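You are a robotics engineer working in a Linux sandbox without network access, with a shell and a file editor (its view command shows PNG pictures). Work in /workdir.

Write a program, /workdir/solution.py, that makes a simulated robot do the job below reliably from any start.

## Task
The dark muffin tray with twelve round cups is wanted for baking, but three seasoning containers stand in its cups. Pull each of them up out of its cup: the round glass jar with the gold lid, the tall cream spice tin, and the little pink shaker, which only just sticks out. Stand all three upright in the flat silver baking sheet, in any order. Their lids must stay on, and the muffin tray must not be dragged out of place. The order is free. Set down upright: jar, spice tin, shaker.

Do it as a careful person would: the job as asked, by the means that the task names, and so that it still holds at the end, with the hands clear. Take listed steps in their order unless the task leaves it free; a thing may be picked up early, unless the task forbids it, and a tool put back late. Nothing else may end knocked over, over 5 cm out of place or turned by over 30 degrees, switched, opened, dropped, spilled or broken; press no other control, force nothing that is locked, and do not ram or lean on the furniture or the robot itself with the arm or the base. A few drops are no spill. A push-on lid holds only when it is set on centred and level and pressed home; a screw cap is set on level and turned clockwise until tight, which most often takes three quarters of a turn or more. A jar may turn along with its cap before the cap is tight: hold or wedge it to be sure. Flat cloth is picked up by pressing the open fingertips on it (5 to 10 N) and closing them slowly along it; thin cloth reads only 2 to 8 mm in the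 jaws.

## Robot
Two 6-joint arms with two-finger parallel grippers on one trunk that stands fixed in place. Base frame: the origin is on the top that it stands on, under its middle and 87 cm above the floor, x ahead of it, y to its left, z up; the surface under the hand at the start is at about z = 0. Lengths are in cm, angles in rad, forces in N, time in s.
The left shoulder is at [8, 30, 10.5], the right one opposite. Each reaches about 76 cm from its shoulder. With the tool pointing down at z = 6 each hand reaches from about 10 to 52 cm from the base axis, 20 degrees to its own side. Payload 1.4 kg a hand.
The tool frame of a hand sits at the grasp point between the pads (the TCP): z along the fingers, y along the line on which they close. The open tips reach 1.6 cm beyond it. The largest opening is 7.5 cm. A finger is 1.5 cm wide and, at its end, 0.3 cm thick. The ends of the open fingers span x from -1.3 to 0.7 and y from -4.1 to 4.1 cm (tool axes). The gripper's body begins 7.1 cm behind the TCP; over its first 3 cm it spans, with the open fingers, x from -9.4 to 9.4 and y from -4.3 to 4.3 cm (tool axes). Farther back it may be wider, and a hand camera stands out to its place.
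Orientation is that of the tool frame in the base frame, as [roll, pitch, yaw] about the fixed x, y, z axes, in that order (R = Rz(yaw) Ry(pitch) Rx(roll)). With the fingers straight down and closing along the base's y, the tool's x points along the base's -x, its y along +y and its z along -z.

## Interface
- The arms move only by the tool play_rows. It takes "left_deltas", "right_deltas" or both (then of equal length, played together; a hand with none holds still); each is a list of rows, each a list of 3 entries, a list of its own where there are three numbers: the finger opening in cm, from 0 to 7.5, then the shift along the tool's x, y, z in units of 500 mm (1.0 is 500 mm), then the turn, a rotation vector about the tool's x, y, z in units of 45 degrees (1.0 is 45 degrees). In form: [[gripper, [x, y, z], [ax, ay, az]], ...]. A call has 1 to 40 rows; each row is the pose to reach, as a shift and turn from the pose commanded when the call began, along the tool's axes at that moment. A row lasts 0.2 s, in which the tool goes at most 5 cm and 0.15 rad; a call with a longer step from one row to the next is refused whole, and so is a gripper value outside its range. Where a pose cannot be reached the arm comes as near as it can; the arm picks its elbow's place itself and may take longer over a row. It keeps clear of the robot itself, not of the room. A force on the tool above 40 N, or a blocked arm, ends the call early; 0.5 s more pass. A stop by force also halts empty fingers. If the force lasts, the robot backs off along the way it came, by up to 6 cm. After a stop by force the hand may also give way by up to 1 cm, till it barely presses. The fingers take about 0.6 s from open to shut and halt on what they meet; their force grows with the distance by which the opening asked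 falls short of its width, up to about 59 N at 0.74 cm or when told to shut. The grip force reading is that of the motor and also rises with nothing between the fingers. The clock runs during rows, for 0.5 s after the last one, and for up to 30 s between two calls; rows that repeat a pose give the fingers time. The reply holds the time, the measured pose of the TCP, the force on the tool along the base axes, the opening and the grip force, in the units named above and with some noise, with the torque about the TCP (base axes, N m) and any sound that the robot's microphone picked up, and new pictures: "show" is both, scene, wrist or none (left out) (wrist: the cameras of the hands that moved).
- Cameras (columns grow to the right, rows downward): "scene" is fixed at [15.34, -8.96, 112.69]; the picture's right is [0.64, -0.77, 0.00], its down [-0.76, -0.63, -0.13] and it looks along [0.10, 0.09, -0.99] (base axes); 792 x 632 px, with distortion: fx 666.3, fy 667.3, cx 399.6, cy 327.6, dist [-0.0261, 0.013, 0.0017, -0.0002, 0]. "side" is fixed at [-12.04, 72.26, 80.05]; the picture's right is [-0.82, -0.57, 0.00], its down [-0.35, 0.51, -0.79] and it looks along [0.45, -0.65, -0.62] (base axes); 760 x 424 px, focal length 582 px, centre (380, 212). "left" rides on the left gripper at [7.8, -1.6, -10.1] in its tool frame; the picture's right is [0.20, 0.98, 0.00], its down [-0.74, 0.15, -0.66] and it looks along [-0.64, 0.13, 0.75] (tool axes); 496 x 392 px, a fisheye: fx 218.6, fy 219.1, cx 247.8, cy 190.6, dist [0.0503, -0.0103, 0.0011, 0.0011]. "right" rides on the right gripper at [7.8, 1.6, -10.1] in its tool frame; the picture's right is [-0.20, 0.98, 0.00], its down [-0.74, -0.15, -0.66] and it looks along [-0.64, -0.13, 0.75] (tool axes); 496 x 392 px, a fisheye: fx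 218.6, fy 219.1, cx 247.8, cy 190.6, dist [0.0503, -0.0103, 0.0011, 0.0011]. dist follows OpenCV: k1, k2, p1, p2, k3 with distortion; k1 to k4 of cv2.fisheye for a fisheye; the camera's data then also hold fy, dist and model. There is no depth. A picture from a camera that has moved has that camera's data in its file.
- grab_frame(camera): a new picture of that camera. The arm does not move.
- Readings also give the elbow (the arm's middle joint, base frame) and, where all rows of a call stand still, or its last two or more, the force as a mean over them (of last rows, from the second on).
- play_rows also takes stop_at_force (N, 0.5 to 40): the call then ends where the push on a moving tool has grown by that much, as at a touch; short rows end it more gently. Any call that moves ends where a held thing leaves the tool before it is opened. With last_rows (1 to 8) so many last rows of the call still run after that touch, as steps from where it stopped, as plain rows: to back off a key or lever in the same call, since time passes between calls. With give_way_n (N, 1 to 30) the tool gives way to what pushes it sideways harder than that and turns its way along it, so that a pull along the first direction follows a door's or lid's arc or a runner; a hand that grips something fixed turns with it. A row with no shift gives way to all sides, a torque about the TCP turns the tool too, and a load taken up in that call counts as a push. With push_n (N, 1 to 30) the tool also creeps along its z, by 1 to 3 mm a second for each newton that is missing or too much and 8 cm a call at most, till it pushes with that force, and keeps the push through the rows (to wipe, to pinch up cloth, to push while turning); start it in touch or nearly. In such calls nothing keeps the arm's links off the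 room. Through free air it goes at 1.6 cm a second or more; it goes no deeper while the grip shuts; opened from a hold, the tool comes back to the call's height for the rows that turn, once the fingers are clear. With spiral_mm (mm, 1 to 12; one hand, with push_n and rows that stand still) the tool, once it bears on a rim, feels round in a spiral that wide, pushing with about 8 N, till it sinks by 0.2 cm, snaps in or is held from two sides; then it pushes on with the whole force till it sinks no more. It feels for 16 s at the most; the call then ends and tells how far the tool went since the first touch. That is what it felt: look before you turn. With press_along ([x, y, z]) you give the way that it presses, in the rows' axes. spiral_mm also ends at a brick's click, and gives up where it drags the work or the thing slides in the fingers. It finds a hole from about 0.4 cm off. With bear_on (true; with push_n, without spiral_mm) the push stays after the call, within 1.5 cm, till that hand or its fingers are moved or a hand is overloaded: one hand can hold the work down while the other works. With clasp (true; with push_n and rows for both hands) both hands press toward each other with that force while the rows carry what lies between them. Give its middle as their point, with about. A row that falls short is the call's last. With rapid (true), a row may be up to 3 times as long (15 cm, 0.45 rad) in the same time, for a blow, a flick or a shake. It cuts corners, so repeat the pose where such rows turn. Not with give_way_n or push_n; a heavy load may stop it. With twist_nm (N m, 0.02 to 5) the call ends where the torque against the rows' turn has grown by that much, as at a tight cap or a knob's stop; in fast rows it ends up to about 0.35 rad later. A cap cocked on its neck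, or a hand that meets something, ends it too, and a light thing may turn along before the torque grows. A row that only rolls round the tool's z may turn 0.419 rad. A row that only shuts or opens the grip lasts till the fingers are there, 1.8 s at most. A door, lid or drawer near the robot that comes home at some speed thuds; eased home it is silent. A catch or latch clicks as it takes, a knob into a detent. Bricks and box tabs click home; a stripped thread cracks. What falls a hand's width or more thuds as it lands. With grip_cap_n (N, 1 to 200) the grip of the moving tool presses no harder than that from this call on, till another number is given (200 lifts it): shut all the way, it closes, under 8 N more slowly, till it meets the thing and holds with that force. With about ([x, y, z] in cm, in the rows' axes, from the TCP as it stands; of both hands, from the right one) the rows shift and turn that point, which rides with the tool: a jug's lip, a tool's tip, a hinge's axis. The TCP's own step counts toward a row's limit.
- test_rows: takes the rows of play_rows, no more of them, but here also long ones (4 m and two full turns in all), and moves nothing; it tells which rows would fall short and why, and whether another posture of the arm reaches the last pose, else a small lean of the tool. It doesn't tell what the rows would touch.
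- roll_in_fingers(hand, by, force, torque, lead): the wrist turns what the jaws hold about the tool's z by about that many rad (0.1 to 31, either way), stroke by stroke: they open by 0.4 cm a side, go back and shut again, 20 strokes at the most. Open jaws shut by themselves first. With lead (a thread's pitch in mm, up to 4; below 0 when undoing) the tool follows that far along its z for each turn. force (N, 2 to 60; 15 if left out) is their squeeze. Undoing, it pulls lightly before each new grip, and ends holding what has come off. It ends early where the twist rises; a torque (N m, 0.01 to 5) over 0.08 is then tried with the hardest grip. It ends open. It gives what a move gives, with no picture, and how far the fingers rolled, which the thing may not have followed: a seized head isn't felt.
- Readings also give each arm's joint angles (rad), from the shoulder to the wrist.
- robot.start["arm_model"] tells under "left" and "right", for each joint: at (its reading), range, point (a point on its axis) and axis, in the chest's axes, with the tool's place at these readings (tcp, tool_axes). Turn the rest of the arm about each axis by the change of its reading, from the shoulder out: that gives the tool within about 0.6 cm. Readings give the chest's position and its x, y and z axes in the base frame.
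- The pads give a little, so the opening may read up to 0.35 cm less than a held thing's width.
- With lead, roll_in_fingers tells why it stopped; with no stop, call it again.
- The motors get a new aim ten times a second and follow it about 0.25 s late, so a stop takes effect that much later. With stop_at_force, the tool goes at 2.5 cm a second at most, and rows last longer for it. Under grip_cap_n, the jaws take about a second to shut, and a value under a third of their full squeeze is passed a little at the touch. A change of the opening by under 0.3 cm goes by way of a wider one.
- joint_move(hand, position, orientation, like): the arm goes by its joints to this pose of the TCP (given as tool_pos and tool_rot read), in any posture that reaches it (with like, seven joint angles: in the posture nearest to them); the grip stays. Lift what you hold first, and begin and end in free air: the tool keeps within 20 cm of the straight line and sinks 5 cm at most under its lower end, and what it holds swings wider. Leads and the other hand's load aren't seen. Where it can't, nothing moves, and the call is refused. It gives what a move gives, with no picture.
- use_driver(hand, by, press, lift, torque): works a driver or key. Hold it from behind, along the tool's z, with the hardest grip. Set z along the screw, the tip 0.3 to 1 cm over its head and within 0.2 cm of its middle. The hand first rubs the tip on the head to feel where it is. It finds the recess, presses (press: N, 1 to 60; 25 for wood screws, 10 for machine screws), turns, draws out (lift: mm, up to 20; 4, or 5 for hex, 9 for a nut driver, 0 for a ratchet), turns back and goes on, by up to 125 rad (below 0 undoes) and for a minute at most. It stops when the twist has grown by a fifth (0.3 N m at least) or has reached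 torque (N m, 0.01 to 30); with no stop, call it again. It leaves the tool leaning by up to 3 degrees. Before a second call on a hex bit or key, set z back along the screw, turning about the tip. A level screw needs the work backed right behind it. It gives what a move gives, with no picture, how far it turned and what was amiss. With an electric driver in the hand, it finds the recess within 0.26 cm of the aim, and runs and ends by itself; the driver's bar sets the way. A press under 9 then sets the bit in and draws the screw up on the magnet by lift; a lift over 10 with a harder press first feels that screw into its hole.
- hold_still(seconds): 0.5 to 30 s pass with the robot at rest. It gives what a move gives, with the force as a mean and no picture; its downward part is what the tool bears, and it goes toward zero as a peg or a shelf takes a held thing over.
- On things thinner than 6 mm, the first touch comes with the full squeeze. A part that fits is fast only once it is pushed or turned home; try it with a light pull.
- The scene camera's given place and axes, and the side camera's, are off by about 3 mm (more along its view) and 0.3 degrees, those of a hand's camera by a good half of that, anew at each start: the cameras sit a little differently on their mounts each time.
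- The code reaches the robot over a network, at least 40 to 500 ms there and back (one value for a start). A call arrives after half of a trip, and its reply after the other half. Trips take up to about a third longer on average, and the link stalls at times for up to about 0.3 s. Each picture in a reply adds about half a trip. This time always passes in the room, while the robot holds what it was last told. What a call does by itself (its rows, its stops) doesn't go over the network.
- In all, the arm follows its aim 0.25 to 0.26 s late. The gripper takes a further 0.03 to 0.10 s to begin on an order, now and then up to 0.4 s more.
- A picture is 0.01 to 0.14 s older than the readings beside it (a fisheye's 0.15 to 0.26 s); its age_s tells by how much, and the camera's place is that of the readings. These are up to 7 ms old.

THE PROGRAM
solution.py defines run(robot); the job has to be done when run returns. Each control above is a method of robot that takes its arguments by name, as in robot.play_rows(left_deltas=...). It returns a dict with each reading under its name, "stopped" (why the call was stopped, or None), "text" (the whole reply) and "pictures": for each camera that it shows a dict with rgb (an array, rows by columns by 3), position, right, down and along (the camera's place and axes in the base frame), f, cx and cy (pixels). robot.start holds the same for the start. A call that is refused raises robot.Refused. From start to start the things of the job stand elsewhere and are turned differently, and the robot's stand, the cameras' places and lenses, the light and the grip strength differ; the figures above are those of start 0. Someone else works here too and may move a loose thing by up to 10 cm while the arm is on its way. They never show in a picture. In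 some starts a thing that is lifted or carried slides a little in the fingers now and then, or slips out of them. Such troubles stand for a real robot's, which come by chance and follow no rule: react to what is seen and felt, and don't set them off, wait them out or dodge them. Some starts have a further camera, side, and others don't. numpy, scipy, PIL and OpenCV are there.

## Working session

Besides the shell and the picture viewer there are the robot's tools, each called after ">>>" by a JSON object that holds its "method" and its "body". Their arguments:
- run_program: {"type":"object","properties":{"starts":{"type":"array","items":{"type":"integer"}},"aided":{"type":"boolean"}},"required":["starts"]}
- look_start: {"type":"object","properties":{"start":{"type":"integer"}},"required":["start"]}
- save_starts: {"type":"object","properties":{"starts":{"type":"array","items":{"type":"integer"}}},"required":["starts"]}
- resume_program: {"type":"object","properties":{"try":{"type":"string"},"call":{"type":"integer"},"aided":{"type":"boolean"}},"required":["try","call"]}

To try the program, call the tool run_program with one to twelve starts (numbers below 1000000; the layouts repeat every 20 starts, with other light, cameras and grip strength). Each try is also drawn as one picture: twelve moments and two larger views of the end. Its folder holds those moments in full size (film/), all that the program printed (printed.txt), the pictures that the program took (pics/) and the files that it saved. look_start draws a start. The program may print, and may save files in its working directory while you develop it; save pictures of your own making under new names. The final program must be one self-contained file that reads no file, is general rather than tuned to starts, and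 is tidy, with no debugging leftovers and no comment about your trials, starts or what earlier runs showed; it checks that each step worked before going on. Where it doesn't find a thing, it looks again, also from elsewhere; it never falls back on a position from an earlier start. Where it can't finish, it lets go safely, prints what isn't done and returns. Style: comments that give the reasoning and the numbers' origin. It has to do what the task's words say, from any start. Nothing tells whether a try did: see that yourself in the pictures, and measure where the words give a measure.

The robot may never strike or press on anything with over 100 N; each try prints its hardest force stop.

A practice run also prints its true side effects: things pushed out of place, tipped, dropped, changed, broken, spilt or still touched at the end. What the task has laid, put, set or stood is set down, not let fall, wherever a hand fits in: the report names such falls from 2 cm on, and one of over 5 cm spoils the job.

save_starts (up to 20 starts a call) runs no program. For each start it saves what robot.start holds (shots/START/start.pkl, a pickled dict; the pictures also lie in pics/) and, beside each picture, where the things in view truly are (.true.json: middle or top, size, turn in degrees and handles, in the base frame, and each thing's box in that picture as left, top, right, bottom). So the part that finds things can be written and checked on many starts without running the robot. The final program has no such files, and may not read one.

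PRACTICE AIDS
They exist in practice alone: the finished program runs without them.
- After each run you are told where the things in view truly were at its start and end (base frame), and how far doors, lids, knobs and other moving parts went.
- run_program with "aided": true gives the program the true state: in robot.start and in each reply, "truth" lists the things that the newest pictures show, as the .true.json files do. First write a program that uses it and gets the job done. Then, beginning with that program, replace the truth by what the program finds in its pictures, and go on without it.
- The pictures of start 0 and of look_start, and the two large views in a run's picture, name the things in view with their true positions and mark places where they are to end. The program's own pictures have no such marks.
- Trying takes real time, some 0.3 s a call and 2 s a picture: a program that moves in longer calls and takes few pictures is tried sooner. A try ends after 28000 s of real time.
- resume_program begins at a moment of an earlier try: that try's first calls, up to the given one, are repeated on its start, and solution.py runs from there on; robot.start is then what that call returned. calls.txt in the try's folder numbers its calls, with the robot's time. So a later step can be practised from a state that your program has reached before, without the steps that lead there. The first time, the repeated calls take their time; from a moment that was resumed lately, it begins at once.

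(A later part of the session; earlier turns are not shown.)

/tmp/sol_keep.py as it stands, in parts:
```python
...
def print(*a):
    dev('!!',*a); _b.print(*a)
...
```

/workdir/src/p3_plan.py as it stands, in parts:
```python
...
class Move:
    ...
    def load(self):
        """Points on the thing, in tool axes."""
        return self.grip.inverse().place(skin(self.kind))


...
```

```bash
cd /workdir && cat src/p2_vision.py
```

```text
# ------------------------------------------------------------------ pictures and outlines

def sample(image, pixels):
    """The image's values at these pixels, interpolated; zero outside it."""
    flat = np.float32(np.clip(pixels, -10, 5000)).reshape(-1, 2)
    padded = np.concatenate([flat, np.zeros((-len(flat) % 1024, 2), np.float32)]).reshape(-1, 1024, 2)
    values = cv2.remap(image, padded, None, cv2.INTER_LINEAR).reshape((-1,) + image.shape[2:])
    return values[:len(flat)].reshape(pixels.shape[:-1] + image.shape[2:])


def edge_field(rgb):
    """Each pixel's edge as contrast times (cos, sin) of twice its direction, in units of the picture's grain.

    The doubled angle makes light-to-dark and dark-to-light the same, and lets clutter average to zero.
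    """
    smooth = cv2.GaussianBlur(np.float32(rgb), (0, 0), 0.9)
    level = cv2.GaussianBlur(smooth.mean(2), (0, 0), 6)[..., None] + 25
    gx, gy = cv2.Scharr(smooth, -1, 1, 0) / level, cv2.Scharr(smooth, -1, 0, 1) / level
    tensor = np.dstack([(gx * gx - gy * gy).sum(2), 2 * (gx * gy).sum(2)])
    contrast = np.sqrt(np.linalg.norm(tensor, axis=2))
    grain = max(np.median(contrast[rgb.max(2) > 12]), 0.15)
    return tensor / (contrast[..., None] + 1e-6) / np.float32(grain)


def saturated(edges):
    """So that a faint edge counts nearly as much as a glaring one, and grain hardly at all."""
    contrast = np.linalg.norm(edges, axis=-1, keepdims=True)
    return edges * contrast / (contrast ** 2 + 9)


class Picture:
    """One camera's picture with its lens and place. `covered` marks the pixels that show the robot."""

    def __init__(self, data):
        self.rgb = np.asarray(data["rgb"])
        axes = np.stack([data["right"], data["down"], data["along"]], -1)
        self.pose = Pose(np.array(data["position"], float), Rotation.from_matrix(axes).as_matrix())
        self.focal = np.array([data["f"], data.get("fy", data["f"])])
        self.centre = np.array([data["cx"], data["cy"]])
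        self.dist, self.fisheye = data.get("dist"), data.get("model") == "fisheye"
        self.edges = edge_field(self.rgb)
        self.covered = np.ones(self.rgb.shape[:2], np.uint8)
        self.covered[4:-4, 4:-4] = 0
        if self.fisheye:
            # The picture ends in a black circle, which is no edge of anything.
            rows, columns = np.indices(self.covered.shape)
            self.covered[np.hypot(columns - self.centre[0], rows - self.centre[1]) > 1.12 * self.focal[0]] = 1
        self.blurred = {}
        self.earlier = None       # a picture from the same place, if there is one

    @cached_property
    def tint(self):
        """Lightness, warmth and greenness, as log ratios to the white counter, which undoes a colour cast.

        The lamps are warmer than the daylight, so white, grey and silver vary in warmth, but not in greenness.
        """
        logs = np.log(cv2.GaussianBlur(np.float32(self.rgb), (0, 0), 1.2) + 4)
        light = logs.mean(2)
        low, high = np.percentile(light, (80, 93))       # the counter is the largest bright thing in view
        red, green, blue = np.moveaxis(logs - np.median(logs[(light >= low) & (light <= high)], 0), -1, 0)
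        return np.dstack([(red + green + blue) / 3, red - blue, 2.2 * green - 1.2 * red - blue])

    @cached_property
    def changed(self):
        """From 0 to 1, how surely a pixel differs from the earlier picture. Shadows count for little."""
        if not self.earlier:
            return np.ones(self.covered.shape, np.float32)
        difference = np.linalg.norm((self.tint - self.earlier.tint) * np.float32((0.5, 0.5, 2)), axis=2)
        return np.maximum(np.clip((difference - 2 * np.median(difference)) / 0.08, 0, 1), self.earlier.covered)

    def project(self, points):
        x, y, z = np.moveaxis(self.pose.local(points), -1, 0)
        if self.fisheye:
            off_axis = np.hypot(x, y) + 1e-9
            angle = np.arctan2(off_axis, z)
            scale = angle * np.polyval([*self.dist[::-1], 1], np.minimum(angle, 1.3) ** 2) / off_axis
            u, v = x * scale, y * scale
        else:
            u, v = x / np.maximum(z, 1), y / np.maximum(z, 1)
            if self.dist is not None:
                k1, k2, p1, p2, k3 = self.dist
                r2 = np.minimum(u * u + v * v, 1.5)
                radial = 1 + r2 * (k1 + r2 * (k2 + r2 * k3))
                u, v = (u * radial + 2 * p1 * u * v + p2 * (r2 + 2 * u * u),
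                        v * radial + 2 * p2 * u * v + p1 * (r2 + 2 * v * v))
        return np.stack([u, v], -1) * self.focal + self.centre

    def cover(self, corners, margin):
        """Mark the convex body with these corners as robot, with a margin in pixels."""
        hull = cv2.convexHull(np.int32(np.clip(self.project(corners), -3000, 3000)))
        cv2.fillConvexPoly(self.covered, hull, 1)
        cv2.polylines(self.covered, [np.concatenate([hull, hull[:1]])], True, 1, 2 * margin)
        self.blurred = {}

    def shows(self, points):
        return sample(1 - self.covered, self.project(points)) > 0

    def evidence(self, blur):
        """The saturated edges, smeared so that an outline that is a few pixels off still feels them."""
        if blur not in self.blurred:
            field_ = saturated(self.edges) * (1 - self.covered)[..., None]
            self.blurred[blur] = cv2.GaussianBlur(field_, (0, 0), blur) * np.float32(np.hypot(1, blur / 1.5))
        return self.blurred[blur]


PIECE = 0.02         # a piece of edge is two points this close: a place and a direction
EDGE_STEP = 0.3      # from piece to piece, on a container


def edges_along(corners, step, closed=False):
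    """Short pieces (pairs of points) spaced along a polyline."""
    corners = np.array(corners, float)
    if closed:
        corners = np.concatenate([corners, corners[:1]])
    run = np.concatenate([[0], np.cumsum(np.linalg.norm(np.diff(corners, axis=0), axis=1))])
    count = max(int(run[-1] / step), 2)
    at = (np.arange(count)[:, None] + 0.5) * run[-1] / count + (0, PIECE)
    return np.stack([np.interp(at, run, corners[:, k]) for k in range(3)], -1)


def rounded(half, corner, z, step, middle=(0, 0)):
    """Pieces along a level rectangle with round corners; a circle where the corners meet."""
    angle = (np.arange(48) + 0.5) * np.pi / 24
    ring = np.stack([np.cos(angle), np.sin(angle)], -1)
    ring = ring * corner + np.sign(ring) * (np.array(half) - corner) + middle
    return edges_along(np.column_stack([ring, np.full(48, z)]), step, closed=True)


TRAY_OUTLINE = np.concatenate([rounded(TRAY_HALF, TRAY_CORNER, TRAY_TOP, 0.8)]
                              + [rounded((CUP_RIM, CUP_RIM), CUP_RIM, TRAY_TOP, 0.8, cup) for cup in CUPS])
# The sheet shows three lines: the two sides of its rolled rim, and the sheen where its wall meets its floor.
SHEET_OUTLINE = np.concatenate([rounded(np.subtract(SHEET_HALF, inset), SHEET_CORNER - inset, z, 0.8)
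                                for inset, z in ((0.1, 1.7), (0.55, 1.8), (1.4, 0.7))])


@dataclass
class Shape:
    """How a container looks: pieces of edge, and dabs of colour."""
    pieces: np.ndarray
    normals: np.ndarray      # of the two faces that end in a piece, as long as these are wide; zero where it always shows
    dabs: np.ndarray
    dab_normals: np.ndarray
    on_lid: np.ndarray


def box_edges(half, height, step):
    low, high = np.array([-half[0], -half[1], 0]), np.array([half[0], half[1], height])
    for i, j in itertools.combinations(range(3), 2):
        for side_i, side_j in itertools.product((-1, 1), repeat=2):
            ends = np.array([low, high])
            ends[:, i], ends[:, j] = (high if side_i > 0 else low)[i], (high if side_j > 0 else low)[j]
            pieces = edges_along(ends, step)
            normals = side_i * (high - low)[j] * np.eye(3)[i], side_j * (high - low)[i] * np.eye(3)[j]
            yield pieces, np.broadcast_to(normals, pieces.shape)


def can_edges(kind, step):
    """The edges of the tin or the shaker: the body's, those of the lid's top, and the seam between."""
    for pieces, normals in box_edges(np.subtract(kind.half, kind.rounding), kind.height, step):
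        if normals[0, 1, 2] <= 0:
            yield pieces, normals
    for pieces, normals in box_edges(kind.half, kind.height, step):
        if normals[0, 1, 2] > 0:
            yield pieces, normals
            yield pieces - UP * kind.lid, normals[:, [0, 0]] * kind.lid / kind.height


def jar_edges(kind, step):
    """The jar's edges for a camera that lies along its x."""
    outer, lid, seam = kind.half[0], kind.half[0] - kind.rounding, kind.height - kind.lid
    inner = outer - 0.2           # the glass is this thick, and its foot is rounded by as much
    for r, z, facing in ((lid, kind.height - 0.05, 1), (lid, seam, 0), (inner, 0.15, -1)):
        pieces = rounded((r, r), r, z, step)
        side = pieces[:, 0] * (1, 1, 0) / r * (kind.height if facing else kind.lid)
        yield pieces, np.stack([side, side * (not facing) + UP * facing * 2 * r], 1)
    # A line of sight grazes it 75 degrees round from a hand's camera and 90 from afar.
    for r, bottom, top in ((outer, 0.6, seam - 1.1), (inner, 0.6, seam - 1.1), (lid, seam, kind.height)):
        for angle in (-80 * DEG, 80 * DEG):
            pieces = edges_along([(r * np.cos(angle), r * np.sin(angle), z) for z in (bottom, top)],
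                                 2 * step if r == inner else step)
            yield pieces, np.zeros(pieces.shape)


def shape_of(kind, step=EDGE_STEP):
    seam = kind.height - kind.lid
    parts = jar_edges(kind, step) if kind.is_round else can_edges(kind, step)
    grid = [np.array((u, v)) for u in (-0.55, 0, 0.55) for v in (-0.55, 0, 0.55)]
    dabs = [((*(g * kind.half), kind.height), UP, True) for g in grid]
    for normal in ((1, 0, 0), (-1, 0, 0), (0, 1, 0), (0, -1, 0)):
        for u, v in grid:
            across = np.add(normal[:2], np.array(normal[1::-1]) * u) / (np.hypot(1, u) if kind.is_round else 1) * kind.half
            dabs.append(((*across, seam * (0.55 + v / 2)), normal, False))
            if kind.is_round and v == 0:       # only the jar's lid is high enough to show its colour from the side
                dabs.append(((*across, seam + kind.lid / 2), normal, True))
    return Shape(*(np.concatenate(column) for column in zip(*parts)), *(np.array(column) for column in zip(*dabs)))


SHAPES = {kind: shape_of(kind) for kind in KINDS}


def facing(kind, pose, eye):
    """The pose itself, but the round jar turned about its axis toward the camera."""
    if not kind.is_round:
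        return pose
    sight = ((eye - pose.at)[..., None, :] @ pose.axes)[..., 0, :]
    return Pose(pose.at, pose.axes @ about_z(np.arctan2(sight[..., 1], sight[..., 0])))


def sight_lines(points, pose, picture):
    """The ways from a shape's points to the camera, in the shape's axes, for one or many poses."""
    return (picture.pose.at - pose.at)[..., None, :] @ pose.axes - points


def edges_shown(pieces, normals, pose, picture):
    """An edge shows where a face that ends in it looks toward the camera. A face that shows only
    a pixel or two wide counts as turned away, or its two edges would both claim one line in the picture."""
    sight = sight_lines(pieces[:, 0], pose, picture)
    widths = picture.focal[0] * np.maximum(*((sight * normals[:, k]).sum(-1) for k in (0, 1))) / (sight ** 2).sum(-1)
    return (widths > 3) | ~normals.any((1, 2))


def thing_outline(kind, pose, picture):
    """The edges that a thing turns to a camera, in the base frame."""
    shape, pose = SHAPES[kind], facing(kind, pose, picture.pose.at)
    return placed(pose, shape.pieces[edges_shown(shape.pieces, shape.normals, pose, picture)])


def placed(pose, pieces):
    return pieces @ pose.axes.T + pose.at


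def unhidden(picture, points, world):
    """Which of these points neither a container nor the tray hides from the camera."""
    sight = picture.pose.at - points
    reach = np.linalg.norm(sight, axis=-1, keepdims=True)
    steps = np.minimum(np.arange(0.5, 30, 0.7)[:, None, None], reach)
    free = from_things(world, points + steps * sight / reach).min(0) > 0.15
    # A line of sight that begins under the tray's top has to leave by a cup's mouth, or beside the tray.
    sunk = points[:, 2] < TRAY_TOP - 0.05
    exit_ = world.tray.local(points + sight * ((TRAY_TOP - points[:, 2]) / np.maximum(sight[:, 2], 1e-3))[:, None])
    start = world.tray.local(points)
    cup = CUPS[np.linalg.norm(start[:, None, :2] - CUPS, axis=2).argmin(1)]
    by_mouth = np.linalg.norm(exit_[:, :2] - cup, axis=1) < CUP_RIM - 0.1
    beside = (outside(start, TRAY_HALF) > 0) & (outside(exit_, TRAY_HALF) > 0)
    return free & (~sunk | by_mouth | beside)


def in_view(picture, pieces, world):
    return pieces[picture.shows(pieces[:, 0]) & unhidden(picture, pieces[:, 0], world)]


# ------------------------------------------------------------------ fitting outlines

def nudge(change, frame):
    """The rigid motions that shift by change[:3] and turn by change[3:], in a frame's axes and about its place."""
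    return frame @ Pose(change[..., :3], turned(change[..., 3:])) @ frame.inverse()


def normals_of(pixels):
    """For pieces in a picture: the unit normal, and the cosine and sine of twice its angle."""
    along = pixels[..., 1, :] - pixels[..., 0, :]
    along = along / (np.linalg.norm(along, axis=-1, keepdims=True) + 1e-9)
    normal = np.stack([along[..., 1], -along[..., 0]], -1)
    return normal, np.stack([normal[..., 0] ** 2 - normal[..., 1] ** 2, 2 * normal[..., 0] * normal[..., 1]], -1)


def pixels_of(picture, pieces, poses):
    return picture.project(poses.place(pieces.reshape(-1, 3))).reshape(len(poses.at), -1, 2, 2)


def agreement(picture, pieces, poses, blur):
    """How well each piece of an outline lies on an edge, in each of many poses."""
    pixels = pixels_of(picture, pieces, poses)
    return (sample(picture.evidence(blur), pixels[:, :, 0]) * normals_of(pixels)[1]).sum(-1)


def nearest_edges(picture, pieces, motions, window):
    """For each piece: the offset along its normal to the best edge within the window, that edge's
    contrast, and how far along the normal the further motions take the piece, compared with the first."""
    pixels = pixels_of(picture, pieces, motions)
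    here, (normal, doubled) = pixels[0, :, 0], normals_of(pixels[0])
    offsets = np.arange(-window - 0.5, window + 0.6, 0.25)
    profile = (sample(picture.edges, here[:, None] + offsets[:, None] * normal[:, None]) * doubled[:, None]).sum(-1)
    profile = gaussian_filter1d(profile, 1.5, axis=1, mode="nearest")
    offset = offsets[profile.argmax(1)]
    usable = (np.abs(offset) <= window) & (sample(1 - picture.covered, here) > 0)
    return offset, profile.max(1) * usable, ((pixels[1:, :, 0] - here) * normal).sum(-1).T


@dataclass
class Match:
    motion: Pose              # takes the outline to where the pictures show it
    support: float            # share of the outline that then lies on an edge
< truncated lines 294-349 >
...t poses of a flat outline anywhere on the counter, by correlation in a view from above."""
    cell, corner = 0.5, np.array([-10.0, -90.0])
    x, y = np.meshgrid(np.arange(0, 100, cell / 2), np.arange(0, 180, cell / 2))
    plane = np.stack([x + corner[0], y + corner[1], np.full(x.shape, outline[:, 0, 2].mean())], -1)
    shown = cv2.erode(np.uint8(picture.shows(plane)), np.ones((5, 5), np.uint8))
    if not shown.any():
        return []
    edges = saturated(edge_field(sample(picture.rgb, picture.project(plane)))) * shown[..., None]
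    # Each piece in view also costs a little, or a half-hidden match would lose against clutter in full view.
    layers = cv2.GaussianBlur(np.dstack([edges, np.float32(-0.15) * shown]), (0, 0), 1.8)[::2, ::2]
    yaws, reach, scores = np.arange(0, 180, 2.5) * DEG, 50, []
    for yaw in yaws:
        pieces = (outline @ about_z(yaw).T)[..., :2] / cell
        column, row = np.int32(np.round(pieces[:, 0]).T) + reach
        kernel = np.zeros((2 * reach + 1, 2 * reach + 1, 3), np.float32)
        np.add.at(kernel, (row, column), np.column_stack([normals_of(pieces)[1], np.ones(len(pieces))]))
        scores.append(sum(cv2.filter2D(layers[..., k], -1, kernel[..., k], borderType=cv2.BORDER_CONSTANT) for k in range(3)))
    scores, found = np.array(scores), []
    for _ in range(count):
        turn, row, column = np.unravel_index(scores.argmax(), scores.shape)
        found.append(standing(corner[0] + column * cell, corner[1] + row * cell, 0, yaws[turn]))
        scores[:, max(row - 5, 0):row + 6, max(column - 5, 0):column + 7] = -np.inf
    return found


def find_flat(pictures, outline, expected, apart_from=NOWHERE):
    """The pose of the tray or the sheet, or None, from the first of these pictures that shows it well."""
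    def fitted(picture, guess):
        pieces = placed(guess, outline)
        pieces = pieces[picture.shows(pieces[:, 0])]
        share = len(pieces) / len(outline)
        # A straight edge or two would fit in many places; and the two can't lie within each other.
        if share < 0.3 or np.linalg.norm(guess.at - apart_from.at) < 1.6 * TRAY_HALF[1]:
            return 0, None
        motion = align([(picture, pieces)], guess, (0.4, 0.4, 0, 0, 0, 0.015), 300).motion
        fit = agreement(picture, pieces, motion[None], 0.6).mean()
        # A true match reaches 0.75 to 0.95; the tray against itself, one row of cups out, up to 0.65.
        return ((fit - 0.5) * share if fit > 0.68 else 0), motion @ guess

    for picture in pictures:
        guesses = [expected] + flat_candidates(picture, outline)
        score, pose = max((fitted(picture, guess) for guess in guesses), key=lambda fit: fit[0])
        if score > 0:
            # Both look the same when turned half round.
            return pose @ standing(0, 0, 0, np.pi) if pose.axes[:, 0] @ expected.axes[:, 0] < 0 else pose
    return None


def match_flats(picture, world, pivot, spread):
    """How the tray, or else the sheet, would have to move about a pivot to lie as a picture shows it; or None."""
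    # The tray's sharp cups tell far more than the sheet's rolled rim.
    for pose, outline, trust in ((world.tray, TRAY_OUTLINE, 1.0), (world.sheet, SHEET_OUTLINE, 0.02)):
        pieces = in_view(picture, placed(pose, outline), world)
        match = align([(picture, pieces)], Pose(pivot, np.eye(3)), spread)
        if len(pieces) > 80 and match.support > 0.58:
            return replace(match, information=trust * match.information)
    return None


# ------------------------------------------------------------------ finding the containers

# Of a fit's quality. The thing itself gives 0.2 to 0.7, but the shaker's white lid over bright ground
# only 0.1 from afar. An empty cup or a rim that is taken for a thing gives less than that.
SURE, LIKELY = 0.2, 0.08


@dataclass
class Fit:
    pose: Pose
    score: float       # pixels of outline that lie on edges round the right colours, less a share of all
    quality: float     # the same for each pixel of outline


def looks_like(kind, tint, on_lid):
    """Whether tints could be this container's; loose, for shade and sheen."""
    light, _, green = np.moveaxis(tint, -1, 0)
    if kind is JAR:        # gold over greenish glass
        return np.where(on_lid, green > 0.14, (green > 0.04) & (green < 0.3))
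    if kind is TIN:        # cream all over
        return (green > 0.08) & (light + green > -1.2)
    return np.where(on_lid, (light > -0.6) & (np.abs(green) < 0.14), green < -0.2)       # white over pink


def outline_fit(picture, kind, poses, blur, stride=1):
    """For many poses of a thing and each piece of its outline: the length in pixels
    that it shows with, and how well it lies on an edge, up to 1."""
    shape = SHAPES[kind]
    poses, pieces = facing(kind, poses, picture.pose.at), shape.pieces[::stride]
    pixels = pixels_of(picture, pieces, poses)
    length = np.linalg.norm(pixels[:, :, 1] - pixels[:, :, 0], axis=-1) * stride * EDGE_STEP / PIECE
    length *= edges_shown(pieces, shape.normals[::stride], poses, picture) * (sample(1 - picture.covered, pixels[:, :, 0]) > 0)
    return length, (sample(picture.evidence(blur), pixels[:, :, 0]) * normals_of(pixels)[1]).sum(-1)


def explained(picture, kind, poses, blur, stride=1):
    """For many poses of a thing: the pixels of edge that its outline finds, less a share of its length."""
    length, fit = outline_fit(picture, kind, poses, blur, stride)
    return (length * (fit - 0.35)).sum(1)


def colour_fit(picture, kind, poses, world=None):
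    """For many poses of a thing: the share of it that has its colours. With a world, what that hides is left out."""
    shape, poses = SHAPES[kind], facing(kind, poses, picture.pose.at)
    dabs, sight = poses.place(shape.dabs), sight_lines(shape.dabs, poses, picture)
    weight = np.maximum((sight * shape.dab_normals).sum(-1) / np.linalg.norm(sight, axis=-1) - 0.25, 0) * picture.shows(dabs)
    if world:
        weight *= unhidden(picture, dabs.reshape(-1, 3), world).reshape(weight.shape)
    right = looks_like(kind, sample(picture.tint, picture.project(dabs)), shape.on_lid)
    return (right * weight).sum(1) / (weight.sum(1) + 1e-6)


def likeness(picture, kind, poses, blur, stride=1, world=None):
    """For many poses of a thing: the score by its edges and its colours, and the length of outline that it is for."""
    length, fit = outline_fit(picture, kind, poses, blur, stride)
    if world:
        points = facing(kind, poses, picture.pose.at).place(SHAPES[kind].pieces[::stride, 0])
        length *= unhidden(picture, points.reshape(-1, 3), world).reshape(length.shape)
    return (length * (fit * (0.3 + 0.7 * colour_fit(picture, kind, poses, world)[:, None]) - 0.3)).sum(1), length.sum(1)


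def refine(pictures, kind, guess, world, spread, axes=np.eye(3), tries=400):
    """Fit a thing near a guess, from which it is likely to be off by `spread` along and about these axes."""
    others = world.without(kind)
    for share in (1.0, 0.6):        # twice, as other edges may have come into view
        views = [(p, in_view(p, thing_outline(kind, guess, p), others)) for p in pictures]
        guess = align(views, Pose(middle_of(kind, guess).at, axes), np.multiply(spread, share), tries).motion @ guess
        tries //= 4
    score, length = np.sum([likeness(p, kind, guess[None], 0.6, world=others) for p in pictures], 0)[:, 0]
    return Fit(guess, score, score / max(length, 80))       # a scrap of outline proves little


def attitudes(kind, tilts):
    """Axes of a thing that leans by these angles, in every direction and on either of its sides."""
    axes = []
    for tilt in tilts:
        whole_turn = 360 if tilt else 1 if kind.is_round else 180
        for side in (0, 90) if tilt and not kind.is_round else (0,):
            axes += list(about_z(np.arange(0, whole_turn, 15) * DEG) @ turned((0, tilt * DEG, 0)) @ about_z(side * DEG))
    return np.array(axes)


def guesses_at(kind, places, tilts, world):
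    axes = attitudes(kind, tilts)
    return let_down(kind, Pose(np.repeat(places, len(axes), 0), np.tile(axes, (len(places), 1, 1))), world)


def rough_scores(pictures, kind, guesses):
    return np.concatenate([sum(likeness(picture, kind, guesses[first:first + 2000], 3, 3)[0] for picture in pictures)
                           for first in range(0, len(guesses.at), 2000)])


def best_of(kind, guesses, score, count):
    """The few best of many poses, leaving out near twins."""
    ends, best = np.concatenate([guesses.at, guesses.at + guesses.axes[..., 2] * kind.height], 1), []
    for _ in range(count):
        pick = score.argmax()
        if np.isfinite(score[pick]):
            best.append(guesses[pick])
        alike = kind.is_round | (np.abs(guesses.axes[..., 0] @ guesses.axes[pick][:, 0]) > 0.9)
        score[alike & (np.linalg.norm(ends - ends[pick], axis=1) < 1.2)] = -np.inf
    return best


def odd_places(picture, kind, world, count=120):
    """Places where a picture shows a new patch that stands out from its surroundings in this thing's colours."""
    cell = 0.8
    x, y = np.meshgrid(np.arange(0, 75, cell), np.arange(-80, 80, cell))
    places = np.stack([x, y, 0 * x], -1)
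    surround = np.dstack([cv2.resize(median_filter(channel[::4, ::4], 25), channel.shape[::-1])
                          for channel in np.moveaxis(picture.tint, -1, 0)])
    odd = np.minimum(np.linalg.norm((picture.tint - surround) * np.float32((0.3, 0.3, 3)), axis=2), 0.3)
    odd *= (looks_like(kind, picture.tint, True) | looks_like(kind, picture.tint, False)) * picture.changed * (1 - picture.covered)
    points = places + UP * (ground_height(world, places) + kind.half[0] * 1.5)[..., None]
    score = sample(cv2.GaussianBlur(odd, (0, 0), 1.5), picture.project(points))
    score *= unhidden(picture, points.reshape(-1, 3) + UP, world.without(kind)).reshape(score.shape)
    score = cv2.GaussianBlur(score, (0, 0), kind.height / 4 / cell)
    if kind in world.things:       # what falls stays near
        score = score / (1 + (np.linalg.norm(places - world.things[kind].at * (1, 1, 0), axis=-1) / 30) ** 2)
    return places.reshape(-1, 3)[np.argsort(-score, axis=None)[:count]]


def lid_shows(picture, kind, pose, world):
    """Above zero if a can's top end looks like its lid from the side, below if like its foot, and zero if it is hidden."""
    sides = np.array([(1, 0, 0), (-1, 0, 0), (0, 1, 0), (0, -1, 0)])
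    across = np.linspace(-0.6, 0.6, 4)[:, None, None] * sides[:, [1, 0, 2]]
    along = kind.height - kind.lid + np.arange(-0.45, 0.6, 0.1)
    lines = ((sides + across) * (*kind.half, 0)).reshape(-1, 1, 3) + UP * along[:, None]
    sight, points = sight_lines(lines[:, 0], pose, picture), pose.place(lines)
    weight = np.maximum((sight * np.tile(sides, (4, 1))).sum(1) / np.linalg.norm(sight, axis=1) - 0.4, 0)
    weight *= picture.shows(points).all(1) & unhidden(picture, points[:, -1], world)
    if not weight.any():
        return 0.0
    red, green, _ = np.average(np.log(sample(np.float32(picture.rgb), picture.project(points)) + 4), 0, weight).T
    if kind is SHAKER:       # its body is redder than its lid's thin rim by 0.06 or more
        return (red - green)[0] - (red - green)[7] - 0.05
    # The tin is all one colour, but the line under its lid is darker than both its sides by 0.07 or more.
    return (np.minimum(green[:-6], green[6:]) - green[3:-3]).max() - 0.04


def find_thing(pictures, kind, world, thorough=True):
    """The best fit for a container. It is sought where it was, in the cups and, if `thorough`, anywhere and anyhow."""
    upright, any_way = (0.3, 0.3, 0.05, 0.02, 0.02, 0.12), (0.5, 0.5, 0.3, 0.08, 0.08, 0.12)

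    def at_rest(guess):
        """One picture says little about height and lean, so these are taken from how the thing would come to rest."""
        if tilt_of(guess) > 5 * DEG:
            guess = refine(pictures, kind, guess, world, any_way).pose
        return refine(pictures, kind, settled(kind, guess[None], world)[0], world, upright)

    def in_cups():
        guesses = guesses_at(kind, world.tray.place(np.column_stack([CUPS, np.zeros(len(CUPS))])), (0,), world)
        return best_of(kind, guesses, rough_scores(pictures, kind, guesses), 4)

    def anywhere():
        places = np.concatenate([odd_places(picture, kind, world) for picture in pictures])
        for tilts, count in (((0,), 3), ((90, 70, 45, 20), 8)):
            guesses = guesses_at(kind, places, tilts, world)
            guesses = settled(kind, guesses[np.argsort(-rough_scores(pictures, kind, guesses))[:300]], world)
            yield from best_of(kind, guesses, rough_scores(pictures, kind, guesses), count)

    def has_room(pose):
        """Its axis keeps its half width from the other things, give or take what two fits may err by."""
        radius = min(kind.half)
        axis = pose.place(np.outer(np.linspace(radius, kind.height - radius, 5), UP))
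        return from_things(world.without(kind), axis).min() > radius - 1

    # A fit that is less to be expected has to be clearly better.
    known = [world.things[kind]] if kind in world.things else []
    stages = (known, 1.0), (in_cups(), 0.9), (anywhere() if thorough else [], 0.8)
    fits = [replace(fit, score=trust * fit.score) for guesses, trust in stages for fit in map(at_rest, guesses)
            if has_room(fit.pose)]
    best = max(fits, key=lambda fit: fit.score, default=Fit(NOWHERE, 0, 0))
    if not kind.is_round and tilt_of(best.pose) > STANDS:       # a can's outline fits as well end for end
        ways = best.pose, best.pose @ Pose(UP * kind.height, turned((np.pi, 0, 0)))
        best.pose = max(ways, key=lambda pose: lid_shows(pictures[0], kind, pose, world.without(kind)))
    return best


def pose_in_hand(picture, kind, tool, expected, world):
    """Where a held thing is now. Flat jaws let it only slide along them and swing about their closing line."""
    down, ahead, swing = (grid.ravel() for grid in np.meshgrid(
        np.arange(-0.6, 4.6, 0.3), np.arange(-1.5, 1.6, 0.5), np.arange(-56, 57, 7) * DEG))
    closing = tool.axes[:, 1]
    forward = np.cross(closing, UP) / np.linalg.norm(np.cross(closing, UP))
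    frame = Pose(tool.backed(-PINCH).at, np.stack([forward, closing, np.cross(forward, closing)], -1))
    guesses = nudge(np.column_stack([ahead, 0 * down, -down, 0 * down, swing, 0 * down]), frame) @ expected
    guesses = best_of(kind, guesses, explained(picture, kind, guesses, 3, 2), 6)
    spread = (0.25, 0.08, 0.2, 0.015, 0.05, 0.015)
    fits = [refine([picture], kind, guess, world, spread, frame.axes).pose for guess in [expected] + guesses]
    scores = np.array([explained(picture, kind, pose[None], 0.8)[0] - 40 * np.linalg.norm(turn_between(expected.axes, pose.axes))
                       for pose in fits])
    # An outline explains some 200 pixels of edge where it fits, and next to none after a slide.
    scores[0] += 70
    return fits[scores.argmax()]
```

```bash
cd /workdir && export OMP_NUM_THREADS=1 && head -45 runs/032_start161/detail.txt | cut -c1-170; ls runs/032_start161/pics | head -30; sed -n 290,352p src/p2_vision.py
```

```text
  1 survey l t7 [10.7 57.8 23. ] err [-0.11  0.19 -0.03] 0.3 F [0.9, -0.6, -1.3] op 7.5 g 0.0  
  2 survey r t14 [ 10.8 -57.7  23. ] err [-0.01 -0.16  0.03] 0.2 F [0.9, 0.3, -0.9] op 7.5 g 0.0  
  3 survey quick jar q 0.00 [27.9  1.2  3. ] TRUE d[-0.1  8.  -0. ] ang 2 (tilt 2)
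  4 survey r t22 [ 36.9 -55.2  23.2] err [-0.05  0.08  0.19] 0.2 F [-2.7, 1.8, -3.0] op 7.5 g 0.0  
  5 survey look FAILED
  5 survey close jar q 0.00 [27.9  1.2  3. ] TRUE d[-0.1  8.  -0. ] ang 2 (tilt 2)
  6 survey close jar q 0.38 [27.1 -5.9  3.2] TRUE d[-0.2  0.4  0.1] ang 7 (tilt 2)
  6 survey quick spice tin q 0.00 [27.9  1.2  3. ] TRUE d[-16.6  16.    0.1] ang 0 (tilt 0)
  7 survey r t39 [ 11.  -57.6  22.9] err [ 0.2  -0.09 -0.11] 0.4 F [0.7, 0.0, 0.4] op 7.5 g 0.0  
  8 survey l t47 [21.8  8.9 23.1] err [ 0.1  -0.36  0.07] 0.5 F [-0.5, 0.8, -1.9] op 7.5 g 0.0  
  9 survey look 0.76 [ 0.82 -0.16 -0.5 ] [ 3.7 -1.7  0.9]
  9 survey close spice tin q 0.02 [ 43.4 -13.4   3.3] TRUE d[-0.6  1.   0.3] ang 6 (tilt 0)
 10 survey close spice tin q -0.06 [32.6 48.2  3. ] TRUE d[-11.1  58.3  -4.8] ang 90 (tilt 0)
 11 survey l t64 [23.9 11.4 23. ] err [-0.12  0.05  0.  ] 0.4 F [-1.4, 1.3, -1.8] op 7.5 g 0.0  
 12 survey look 0.76 [-0.1  -0.11 -0.03] [-0.1 -0.  -0.3]
 12 survey close spice tin q 0.00 [ 45.5 -16.7  11.7] TRUE d[ 0.  -0.5 -0.5] ang 158 (tilt 0)
 13 survey close spice tin q 0.00 [-1000.     0.     0.] TRUE d[-1044.4    14.8    -3. ] ang 0 (tilt 0)
 14 survey l t84 [31.6 25.6 23.1] err [-0.01  0.02  0.07] 0.2 F [-1.4, 0.0, -2.6] op 7.5 g 0.0  
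 15 survey look 0.75 [-0.   -0.03  0.12] [-0.5 -0.5  0. ]
 15 survey close spice tin q 0.06 [ 44.6 -14.9   3. ] TRUE d[ 0.2 -0.1  0.1] ang 0 (tilt 0)
 16 survey l t96 [27.5 44.8 23. ] err [0.06 0.08 0.04] 0.3 F [-1.3, -1.5, -4.1] op 7.5 g 0.0  
 17 survey look 0.65 [-1.32  0.22 -0.11] [-0.2  0.6  0.3]
 17 survey close spice tin q 0.00 [27.9  1.2  3. ] TRUE d[-16.6  16.    0.1] ang 0 (tilt 0)
 18 survey l t107 [10.9 57.5 22.8] err [ 0.05 -0.13 -0.24] 0.8 F [0.3, -1.6, -1.8] op 7.5 g 0.0  
 19 survey r t114 [ 23.6 -10.9  23.2] err [-0.51  0.4   0.23] 0.7 F [-1.1, -1.7, -3.0] op 7.5 g 0.1  
 20 survey look 0.77 [-0.48  0.21  0.6 ] [ 1.2 -2.7  2.7]
 20 survey close spice tin q 0.16 [ 44.7 -14.7   3. ] TRUE d[0.3 0.1 0.1] ang 0 (tilt 0)
 20 survey quick shaker q 0.00 [27.9  1.2  0.4] TRUE d[-8.3 -0.   0. ] ang 0 (tilt 0)
 21 survey r t133 [ 10.7 -57.4  22.9] err [-0.13  0.17 -0.07] 0.6 F [0.2, 1.6, -2.5] op 7.5 g 0.0  
 22 survey l t140 [22.2  9.4 22.9] err [ 0.51  0.08 -0.09] 0.7 F [2.5, -0.9, 2.6] op 7.5 g 0.1  
 23 survey look 0.80 [ 0.03  0.15 -0.24] [0.2 0.  0.1]
 23 survey close shaker q 0.37 [36.3  1.1  0.4] TRUE d[ 0.2 -0.1  0. ] ang 0 (tilt 0)
 23 survey tray [ 36.1 -10.8] sheet [41.6 32.2] -35
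 23 survey    jar  [27.1 -5.9  3.2] tilt 9 TRUE d[-0.2  0.4  0.1] ang 7 (tilt 2)
 23 survey    spice tin  [ 44.7 -14.7   3. ] tilt 0 TRUE d[0.3 0.1 0.1] ang 0 (tilt 0)
 23 survey    shaker  [36.3  1.1  0.4] tilt 0 TRUE d[ 0.2 -0.1  0. ] ang 0 (tilt 0)
 24 over   l t148 [27.4  1.3 22.8] err [-0.01  0.2  -0.16] 0.4 F [-1.1, 2.9, -2.8] op 7.5 g 0.0  
 25 over   look 0.89 [-0.23 -0.02 -0.19] [ 0.2 -0.1 -0.1]
 26 over   l t156 [10.8 57.2 23. ] err [-0.07 -0.39 -0.03] 0.6 F [0.2, 1.1, 0.7] op 7.5 g 0.0  
 27 over   r t163 [ 27.9 -16.1  23. ] err [-0.05 -0.1  -0.04] 0.4 F [1.8, 1.7, 1.1] op 7.5 g 0.1  
 28 over   look 0.90 [ 0.01 -0.09  0.14] [0.3 0.  0.1]
 28 over   == spice tin left lean 50 w 3.5 
 29 over   r t192 [ 10.8 -57.6  23. ] err [-0.05 -0.04  0.03] 0.4 F [0.5, -0.3, 1.6] op 7.5 g 0.0  
 30 pre    l t201 [ 36.8 -13.8  15.7] err [ 0.43  0.4  -0.34] 0.4 F [-3.0, 7.5, -1.6] op 6.5 g 0.0  
 31 pre    l t202 [ 35.4 -14.8  12.1] err [-0.16  0.21 -0.26] 0.6 F [1.4, -6.1, 1.3] op 6.5 g 0.0  
000_left.json
000_left.png
000_right.json
000_right.png
000_scene.json
000_scene.png
000_side.json
000_side.png
005_scene.json
005_scene.png
008_right.json
008_right.png
009_side.json
009_side.png
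015_left.json
015_left.png
016_side.json
016_side.png
020_left.json
020_left.png
021_scene.json
021_scene.png
024_left.json
024_left.png
027_left.json
027_left.png
032_right.json
032_right.png
037_left.json
037_left.png
@dataclass
class Match:
    motion: Pose              # takes the outline to where the pictures show it
    support: float            # share of the outline that then lies on an edge
    information: np.ndarray   # inverse covariance of the motion, from the pictures alone


def align(views, frame, spread, tries=1200):
    """Move outlines, given as (picture, pieces), rigidly onto the pictures' edges.

    `spread` is how far they are likely to be off: three shifts and three turns, in `frame`.
    A random search that narrows down finds the right edges, and least squares settles on them.
    """
    spread, random = np.array(spread, float), np.random.default_rng(0)
    total = sum(len(pieces) for _, pieces in views)
    views = [(picture, pieces) for picture, pieces in views if len(pieces)]
    if total < 15:
        return Match(nudge(np.zeros(6), frame), 0.0, np.zeros((6, 6)))
    best = np.zeros((1, 6))
    for blur, width, count in ((4, 1.0, tries), (3, 0.35, tries // 2), (2, 0.16, tries // 3), (1.2, 0.08, tries // 3)):
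        trial = np.concatenate([best, best[random.integers(len(best), size=count)] + width * random.normal(size=(count, 6))])
        motions = nudge(trial * spread, frame)
        score = np.concatenate([agreement(picture, pieces[::total // 200 + 1], motions, blur)
                                for picture, pieces in views], 1).mean(1)
        best = trial[np.argsort(0.004 * (trial ** 2).sum(1) - score)[:int(4 * blur)]]
    change, small = best[0], 1e-3
    for window in (3.0, 3.0, 2.0, 2.0, 1.5, 1.5):
        motions = nudge(change * spread + small * np.eye(7, 6, -1), frame)
        offset, contrast, moved = (np.concatenate(column) for column in
                                   zip(*(nearest_edges(picture, pieces, motions, window) for picture, pieces in views)))
        found = contrast > 2
        # Neighbouring pieces err alike, so each counts as a measurement good to 2 pixels only.
        weight = found * contrast ** 2 / (contrast ** 2 + 16) / (1 + (2.5 * offset / window) ** 2) / 2 ** 2
        information = (moved.T * weight) @ moved / small ** 2
        change = change + np.linalg.solve(information * np.outer(spread, spread) + np.eye(6),
                                          spread * (moved.T @ (weight * offset)) / small - change)
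    return Match(nudge(change * spread, frame), np.mean(found & (np.abs(offset) <= 1.25)), information)


def cover_own_hand(picture, tool, opening=None):
    """Mark the gripper's body in a hand camera's picture and, given their opening, the fingers."""
    picture.cover(tool.place(np.array(list(itertools.product((1.2, -9.4), (-5, 0, 5), (-7.1, -11, -25))))), 4)
    for finger in finger_corners(opening) if opening is not None else ():
        picture.cover(tool.place(finger), 5)


def cover_arm(picture, arm, tool):
    """Mark an arm and its hand in a fixed camera's picture."""
    links, radii = arm.arm_balls(arm.solve(tool)[2])
    balls = np.concatenate([arm.hand_balls(), arm.finger_balls(FULL_OPENING)])
    for centre, radius in zip(np.concatenate([links, tool.place(balls[:, :3])]), np.concatenate([radii, balls[:, 3] + 1])):
        depth = picture.pose.local(centre)[2]
        if depth > 20:
            picture.cover(centre[None], int(picture.focal[0] * radius / depth))


# ------------------------------------------------------------------ finding the tray and the sheet

def flat_candidates(picture, outline, count=4):
    """The likeliest poses of a flat outline anywhere on the counter, by correlation in a view from above."""
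    cell, corner = 0.5, np.array([-10.0, -90.0])
    x, y = np.meshgrid(np.arange(0, 100, cell / 2), np.arange(0, 180, cell / 2))
    plane = np.stack([x + corner[0], y + corner[1], np.full(x.shape, outline[:, 0, 2].mean())], -1)
```

View /workdir/runs/032_start161/pics/005_scene.png

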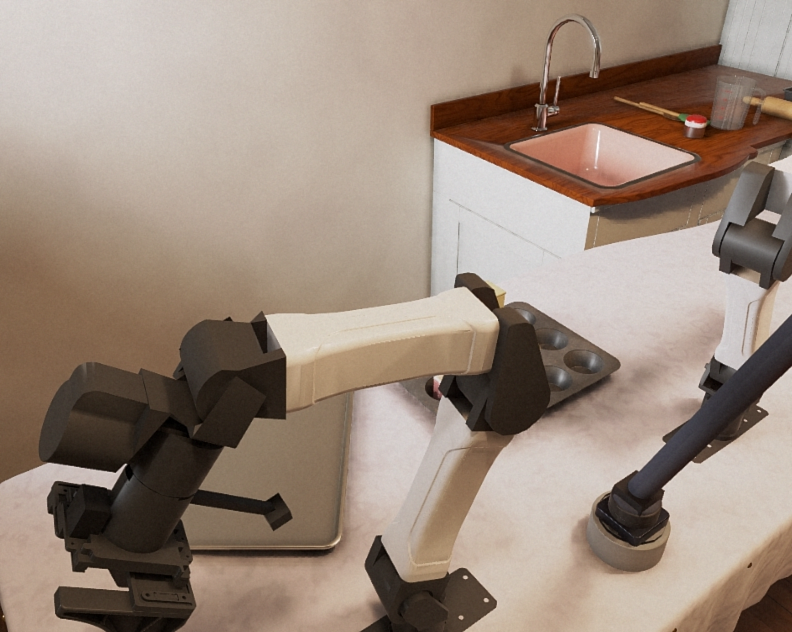

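```bash
cd /workdir && cat > t_cams.py <<'E'
import glob,json,numpy as np,sys
seen={}
for f in glob.glob('runs/*/pics/000_scene.json')+glob.glob('shots/*/pics/000_scene.json'):
    import re
    n=int(re.search(r'(?:start|shots/)(\d+)',f)[1]); j=json.load(open(f)); import os
    s=f.replace('scene','side'); seen[n]=(j,json.load(open(s)) if os.path.exists(s) else None)
for n in sorted(seen):
    j,s=seen[n]
    if n>=int(sys.argv[1]) and (len(sys.argv)<3 or j['along'][2]>-0.95): print(n,np.round(j['position']),np.round(j['along'],2),round(j['f']),'| side',s and np.round(s['position']))
print(len(seen))
E
python t_cams.py 0; ls shots | tr '\n' ' '
```

```text
0 [ 15.  -9. 113.] [ 0.1   0.09 -0.99] 666 | side [-12.  72.  80.]
1 [  7.  -1. 112.] [ 0.24  0.03 -0.97] 776 | side [84. 68. 80.]
2 [29. 21. 99.] [-0.13 -0.26 -0.96] 752 | side [ 67. -53.  79.]
3 [  5.  -6. 112.] [ 0.14  0.03 -0.99] 803 | side [-16.  66.  91.]
4 [ 56.  -6. 103.] [-0.29  0.14 -0.95] 834 | side [-56.  76.  77.]
5 [ 18.  14. 109.] [ 0.14 -0.22 -0.97] 718 | side [ 18.  90. 106.]
6 [ 31. -30. 102.] [-0.05  0.41 -0.91] 847 | side [22. 61. 92.]
7 [ 14.  -1. 111.] [ 0.04 -0.   -1.  ] 741 | side [ 67. -34.  94.]
8 [ 19. -12. 107.] [ 0.13  0.14 -0.98] 847 | side [ 77. -61.  64.]
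9 [ 29.  14. 102.] [-0.1  -0.14 -0.99] 618 | side [ -4. -60.  80.]
10 [ 10.  -1. 119.] [ 0.23  0.11 -0.97] 696 | side [-5. 98. 83.]
11 [ 56. -19.  98.] [-0.25  0.22 -0.94] 660 | side [90. 42. 66.]
12 [ 37.  -9. 105.] [-0.08  0.11 -0.99] 737 | side [99. 36. 62.]
13 [ 42.  13. 101.] [-0.14 -0.2  -0.97] 621 | side [ 38. -60.  84.]
14 [ 14.  -4. 112.] [ 0.1   0.03 -0.99] 832 | side [-6. 63. 91.]
15 [ 24.  21. 111.] [-0.03 -0.18 -0.98] 573 | side [ 43. -52.  92.]
16 [ 23. -18. 141.] [-0.01  0.18 -0.98] 847 | side [-40.  75. 105.]
17 [ 30.   7. 107.] [-0.09 -0.04 -1.  ] 654 | side [ 21. -64.  90.]
18 [ 12.   9. 147.] [ 0.13 -0.02 -0.99] 847 | side [-29.  90. 100.]
19 [ 63. -10. 102.] [-0.38  0.16 -0.91] 829 | side [-15.  66.  66.]
22 [ -9.  -2. 134.] [ 0.28 -0.03 -0.96] 847 | side [131.   6.  76.]
24 [ 23. -20. 105.] [-0.01  0.22 -0.98] 718 | side [16. 82. 63.]
25 [ 32.  18. 109.] [-0.05 -0.16 -0.99] 682 | side [ 43. -60.  90.]
39 [ 75.  -1. 136.] [-0.36 -0.   -0.93] 847 | side [76. 39. 87.]
44 [ 18. -10. 107.] [ 0.1   0.11 -0.99] 740 | side [47. 60. 86.]
64 [ 10. -12. 105.] [ 0.17  0.12 -0.98] 760 | side [-13.  63.  73.]
100 [ 35. -38. 142.] [-0.07  0.3  -0.95] 847 | side [-12.  84.  66.]
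102 [ 10.  -1. 103.] [ 0.19 -0.01 -0.98] 786 | side [66. 30. 84.]
103 [ 14.   3. 115.] [ 0.02  0.06 -1.  ] 548 | side [-26.  80.  71.]
104 [ 42. -17. 105.] [-0.16  0.22 -0.96] 806 | side [-15.  63.  72.]
105 [ 18.  11. 109.] [ 0.15 -0.18 -0.97] 721 | side [ 55. -56.  89.]
106 [ 25. -17. 106.] [ 0.08  0.23 -0.97] 726 | side [ -3. 111.  81.]
107 [ 21.   3. 112.] [-0.03 -0.04 -1.  ] 616 | side [-20.  61.  78.]
108 [ 42. -15. 107.] [-0.1   0.23 -0.97] 823 | side [-26.  58.  65.]
109 [ 16.  10. 102.] [ 0.07 -0.09 -0.99] 619 | side [-13. -66.  70.]
110 [ 10.  -4. 119.] [ 0.23  0.13 -0.96] 693 | side [ 29. 105.  85.]
111 [ 30.  -6. 104.] [ 0.05  0.07 -1.  ] 726 | side [92. 38. 67.]
112 [ 51. -40. 132.] [-0.17  0.33 -0.93] 847 | side [ 95. -15.  75.]
113 [ 19.  16. 100.] [ 0.09 -0.25 -0.97] 715 | side [115.  58.  78.]
114 [ 14. -12. 111.] [ 0.11  0.11 -0.99] 781 | side [-22.  75.  68.]
115 [ 57.  -5. 143.] [-0.3   0.   -0.95] 847 | side [ 26. -54.  93.]
116 [ 12. -18. 104.] [ 0.15  0.23 -0.96] 729 | side [-29.  59.  73.]
117 [ 26.   2. 107.] [-0.04 -0.04 -1.  ] 668 | side [-10. -67.  78.]
118 [ 36. -23. 108.] [-0.13  0.26 -0.96] 786 | side [-22.  54.  83.]
119 [ 20.  14. 108.] [ 0.07 -0.16 -0.98] 748 | side [70. 49. 84.]
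120 [ 12.  -7. 112.] [ 0.13  0.06 -0.99] 689 | side [-22.  59.  85.]
121 [92. 52. 86.] [-0.48 -0.39 -0.78] 545 | side [ 94. -27.  86.]
123 [ 10.   4. 114.] [ 0.17 -0.03 -0.98] 634 | side [-18.  62.  92.]
125 [ 61. -11. 142.] [-0.25  0.11 -0.96] 847 | side [ 28. -83.  64.]
126 [ 26. -26. 103.] [ 0.07  0.37 -0.93] 812 | side [11. 84. 64.]
127 [  9.  14. 146.] [ 0.16 -0.06 -0.98] 847 | side [-19.  62.  78.]
129 [26. 23. 99.] [-0.1  -0.32 -0.94] 763 | side [-20. -61.  69.]
130 [ 55.  -5. 119.] [-0.22  0.27 -0.94] 740 | side [ 23. 107.  81.]
131 [ 49. -17. 100.] [-0.17  0.19 -0.97] 637 | side [94. 26. 72.]
132 [ 27.  -6. 106.] [ 0.06  0.09 -0.99] 731 | side [-36.  77.  90.]
133 [ 36.   1. 103.] [-0.01 -0.13 -0.99] 595 | side [ 25. -59.  84.]
134 [ 24.   8. 115.] [ 0.04  0.02 -1.  ] 634 | side [-12.  59.  91.]
135 [ 66.   2. 140.] [-0.32 -0.02 -0.95] 847 | side [ 29. -79.  64.]
136 [ 27.  -8. 107.] [-0.08  0.07 -0.99] 658 | side [-46.  93.  82.]
137 [  6.   0. 105.] [ 0.13 -0.03 -0.99] 715 | side [-42. -95.  79.]
138 [ 13. -20. 107.] [ 0.19  0.24 -0.95] 729 | side [-46.  82.  92.]
140 [ 34. -13. 113.] [-0.14  0.13 -0.98] 763 | side [-23.  69.  75.]
142 [-12.   2. 133.] [ 0.28 -0.06 -0.96] 847 | side [-47. -68.  95.]
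146 [ 27. -29. 102.] [ 0.04  0.4  -0.91] 829 | side [23. 62. 91.]
149 [ 26.   0. 104.] [-0.04 -0.02 -1.  ] 723 | side [-62. -98. 119.]
150 [ 42.   9. 123.] [-0.1   0.14 -0.98] 746 | side [ 89. -26.  94.]
151 [ 39. -18. 101.] [-0.09  0.18 -0.98] 649 | side [-31.  81.  84.]
152 [ 55. -22. 136.] [-0.19  0.21 -0.96] 847 | side [ 26.  82. 112.]
153 [ 34.  14. 101.] [-0.07 -0.22 -0.97] 775 | side [ 21.  77. 105.]
154 [  1. -12. 145.] [ 0.17  0.08 -0.98] 847 | side [-13.  59.  90.]
155 [ 21.  19. 111.] [-0.02 -0.23 -0.97] 662 | side [ 32.  96. 109.]
156 [ 36.   2. 107.] [-0.16  0.01 -0.99] 847 | side [-29.  70.  60.]
157 [ 24.  -3. 108.] [-0.01  0.   -1.  ] 723 | side [-15. -65.  76.]
158 [ 38. -27. 106.] [-0.15  0.3  -0.94] 781 | side [-12.  67.  80.]
159 [ 76. -16. 134.] [-0.37  0.17 -0.91] 847 | side [93. 34. 75.]
160 [ 11. -25. 107.] [ 0.18  0.28 -0.94] 698 | side [-28.  74.  63.]
161 [-31.  59.  75.] [ 0.67 -0.48 -0.56] 678 | side [ 60. 117.  95.]
162 [  6.  -5. 102.] [ 0.21 -0.01 -0.98] 789 | side [73. 23. 83.]
163 [ 33. -20. 109.] [-0.18  0.25 -0.95] 847 | side [-45.  93. 100.]
164 [ 31.  -7. 108.] [-0.06  0.08 -0.99] 746 | side [-30.  59.  61.]
165 [ 19.  23. 107.] [ 0.03 -0.29 -0.96] 847 | side [ 78. -98.  88.]
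166 [ 45. -24. 103.] [-0.16  0.31 -0.94] 821 | side [-26.  52.  73.]
167 [ 10.  12. 146.] [ 0.12 -0.11 -0.99] 847 | side [-6. 69. 81.]
168 [ 20.   0. 108.] [ 0.13  0.01 -0.99] 847 | side [127.  94. 127.]
169 [ 25.  13. 102.] [-0.06 -0.14 -0.99] 614 | side [ 19. -58.  88.]
170 [ 15.  -8. 118.] [ 0.21  0.17 -0.96] 650 | side [ 1. 94. 90.]
171 [ 25. -14. 102.] [ 0.1   0.15 -0.98] 764 | side [92. 35. 69.]
87
0 1 10 11 12 13 14 15 16 17 18 19 2 3 4 5 6 7 8 9 
```

>>> {"method": "save_starts", "body": {"starts": [1001,1021,1041,1061,1081,1101,1121,1141,1002,1003,1004,1005,1006,1007,1008,1009,1010,1011,1012,1013]}}

```text
shots/1001: start.pkl, pics/000_scene.true.json, pics/000_right.true.json, pics/000_left.true.json, pics/000_side.true.json
shots/1021: start.pkl, pics/000_scene.true.json, pics/000_right.true.json, pics/000_left.true.json, pics/000_side.true.json
shots/1041: start.pkl, pics/000_scene.true.json, pics/000_right.true.json, pics/000_left.true.json, pics/000_side.true.json
shots/1061: start.pkl, pics/000_scene.true.json, pics/000_right.true.json, pics/000_left.true.json, pics/000_side.true.json
shots/1081: start.pkl, pics/000_scene.true.json, pics/000_right.true.json, pics/000_left.true.json, pics/000_side.true.json
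shots/1101: start.pkl, pics/000_scene.true.json, pics/000_right.true.json, pics/000_left.true.json, pics/000_side.true.json
shots/1121: start.pkl, pics/000_scene.true.json, pics/000_right.true.json, pics/000_left.true.json, pics/000_side.true.json
shots/1141: start.pkl, pics/000_scene.true.json, pics/000_right.true.json, pics/000_left.true.json, pics/000_side.true.json
shots/1002: start.pkl, pics/000_scene.true.json, pics/000_right.true.json, pics/000_left.true.json, pics/000_side.true.json
shots/1003: start.pkl, pics/000_scene.true.json, pics/000_right.true.json, pics/000_left.true.json, pics/000_side.true.json
shots/1004: start.pkl, pics/000_scene.true.json, pics/000_right.true.json, pics/000_left.true.json, pics/000_side.true.json
shots/1005: start.pkl, pics/000_scene.true.json, pics/000_right.true.json, pics/000_left.true.json, pics/000_side.true.json
shots/1006: start.pkl, pics/000_scene.true.json, pics/000_right.true.json, pics/000_left.true.json, pics/000_side.true.json
shots/1007: start.pkl, pics/000_scene.true.json, pics/000_right.true.json, pics/000_left.true.json, pics/000_side.true.json
shots/1008: start.pkl, pics/000_scene.true.json, pics/000_right.true.json, pics/000_left.true.json, pics/000_side.true.json
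shots/1009: start.pkl, pics/000_scene.true.json, pics/000_right.true.json, pics/000_left.true.json, pics/000_side.true.json
shots/1010: start.pkl, pics/000_scene.true.json, pics/000_right.true.json, pics/000_left.true.json, pics/000_side.true.json
shots/1011: start.pkl, pics/000_scene.true.json, pics/000_right.true.json, pics/000_left.true.json, pics/000_side.true.json
shots/1012: start.pkl, pics/000_scene.true.json, pics/000_right.true.json, pics/000_left.true.json, pics/000_side.true.json
shots/1013: start.pkl, pics/000_scene.true.json, pics/000_right.true.json, pics/000_left.true.json, pics/000_side.true.json
```

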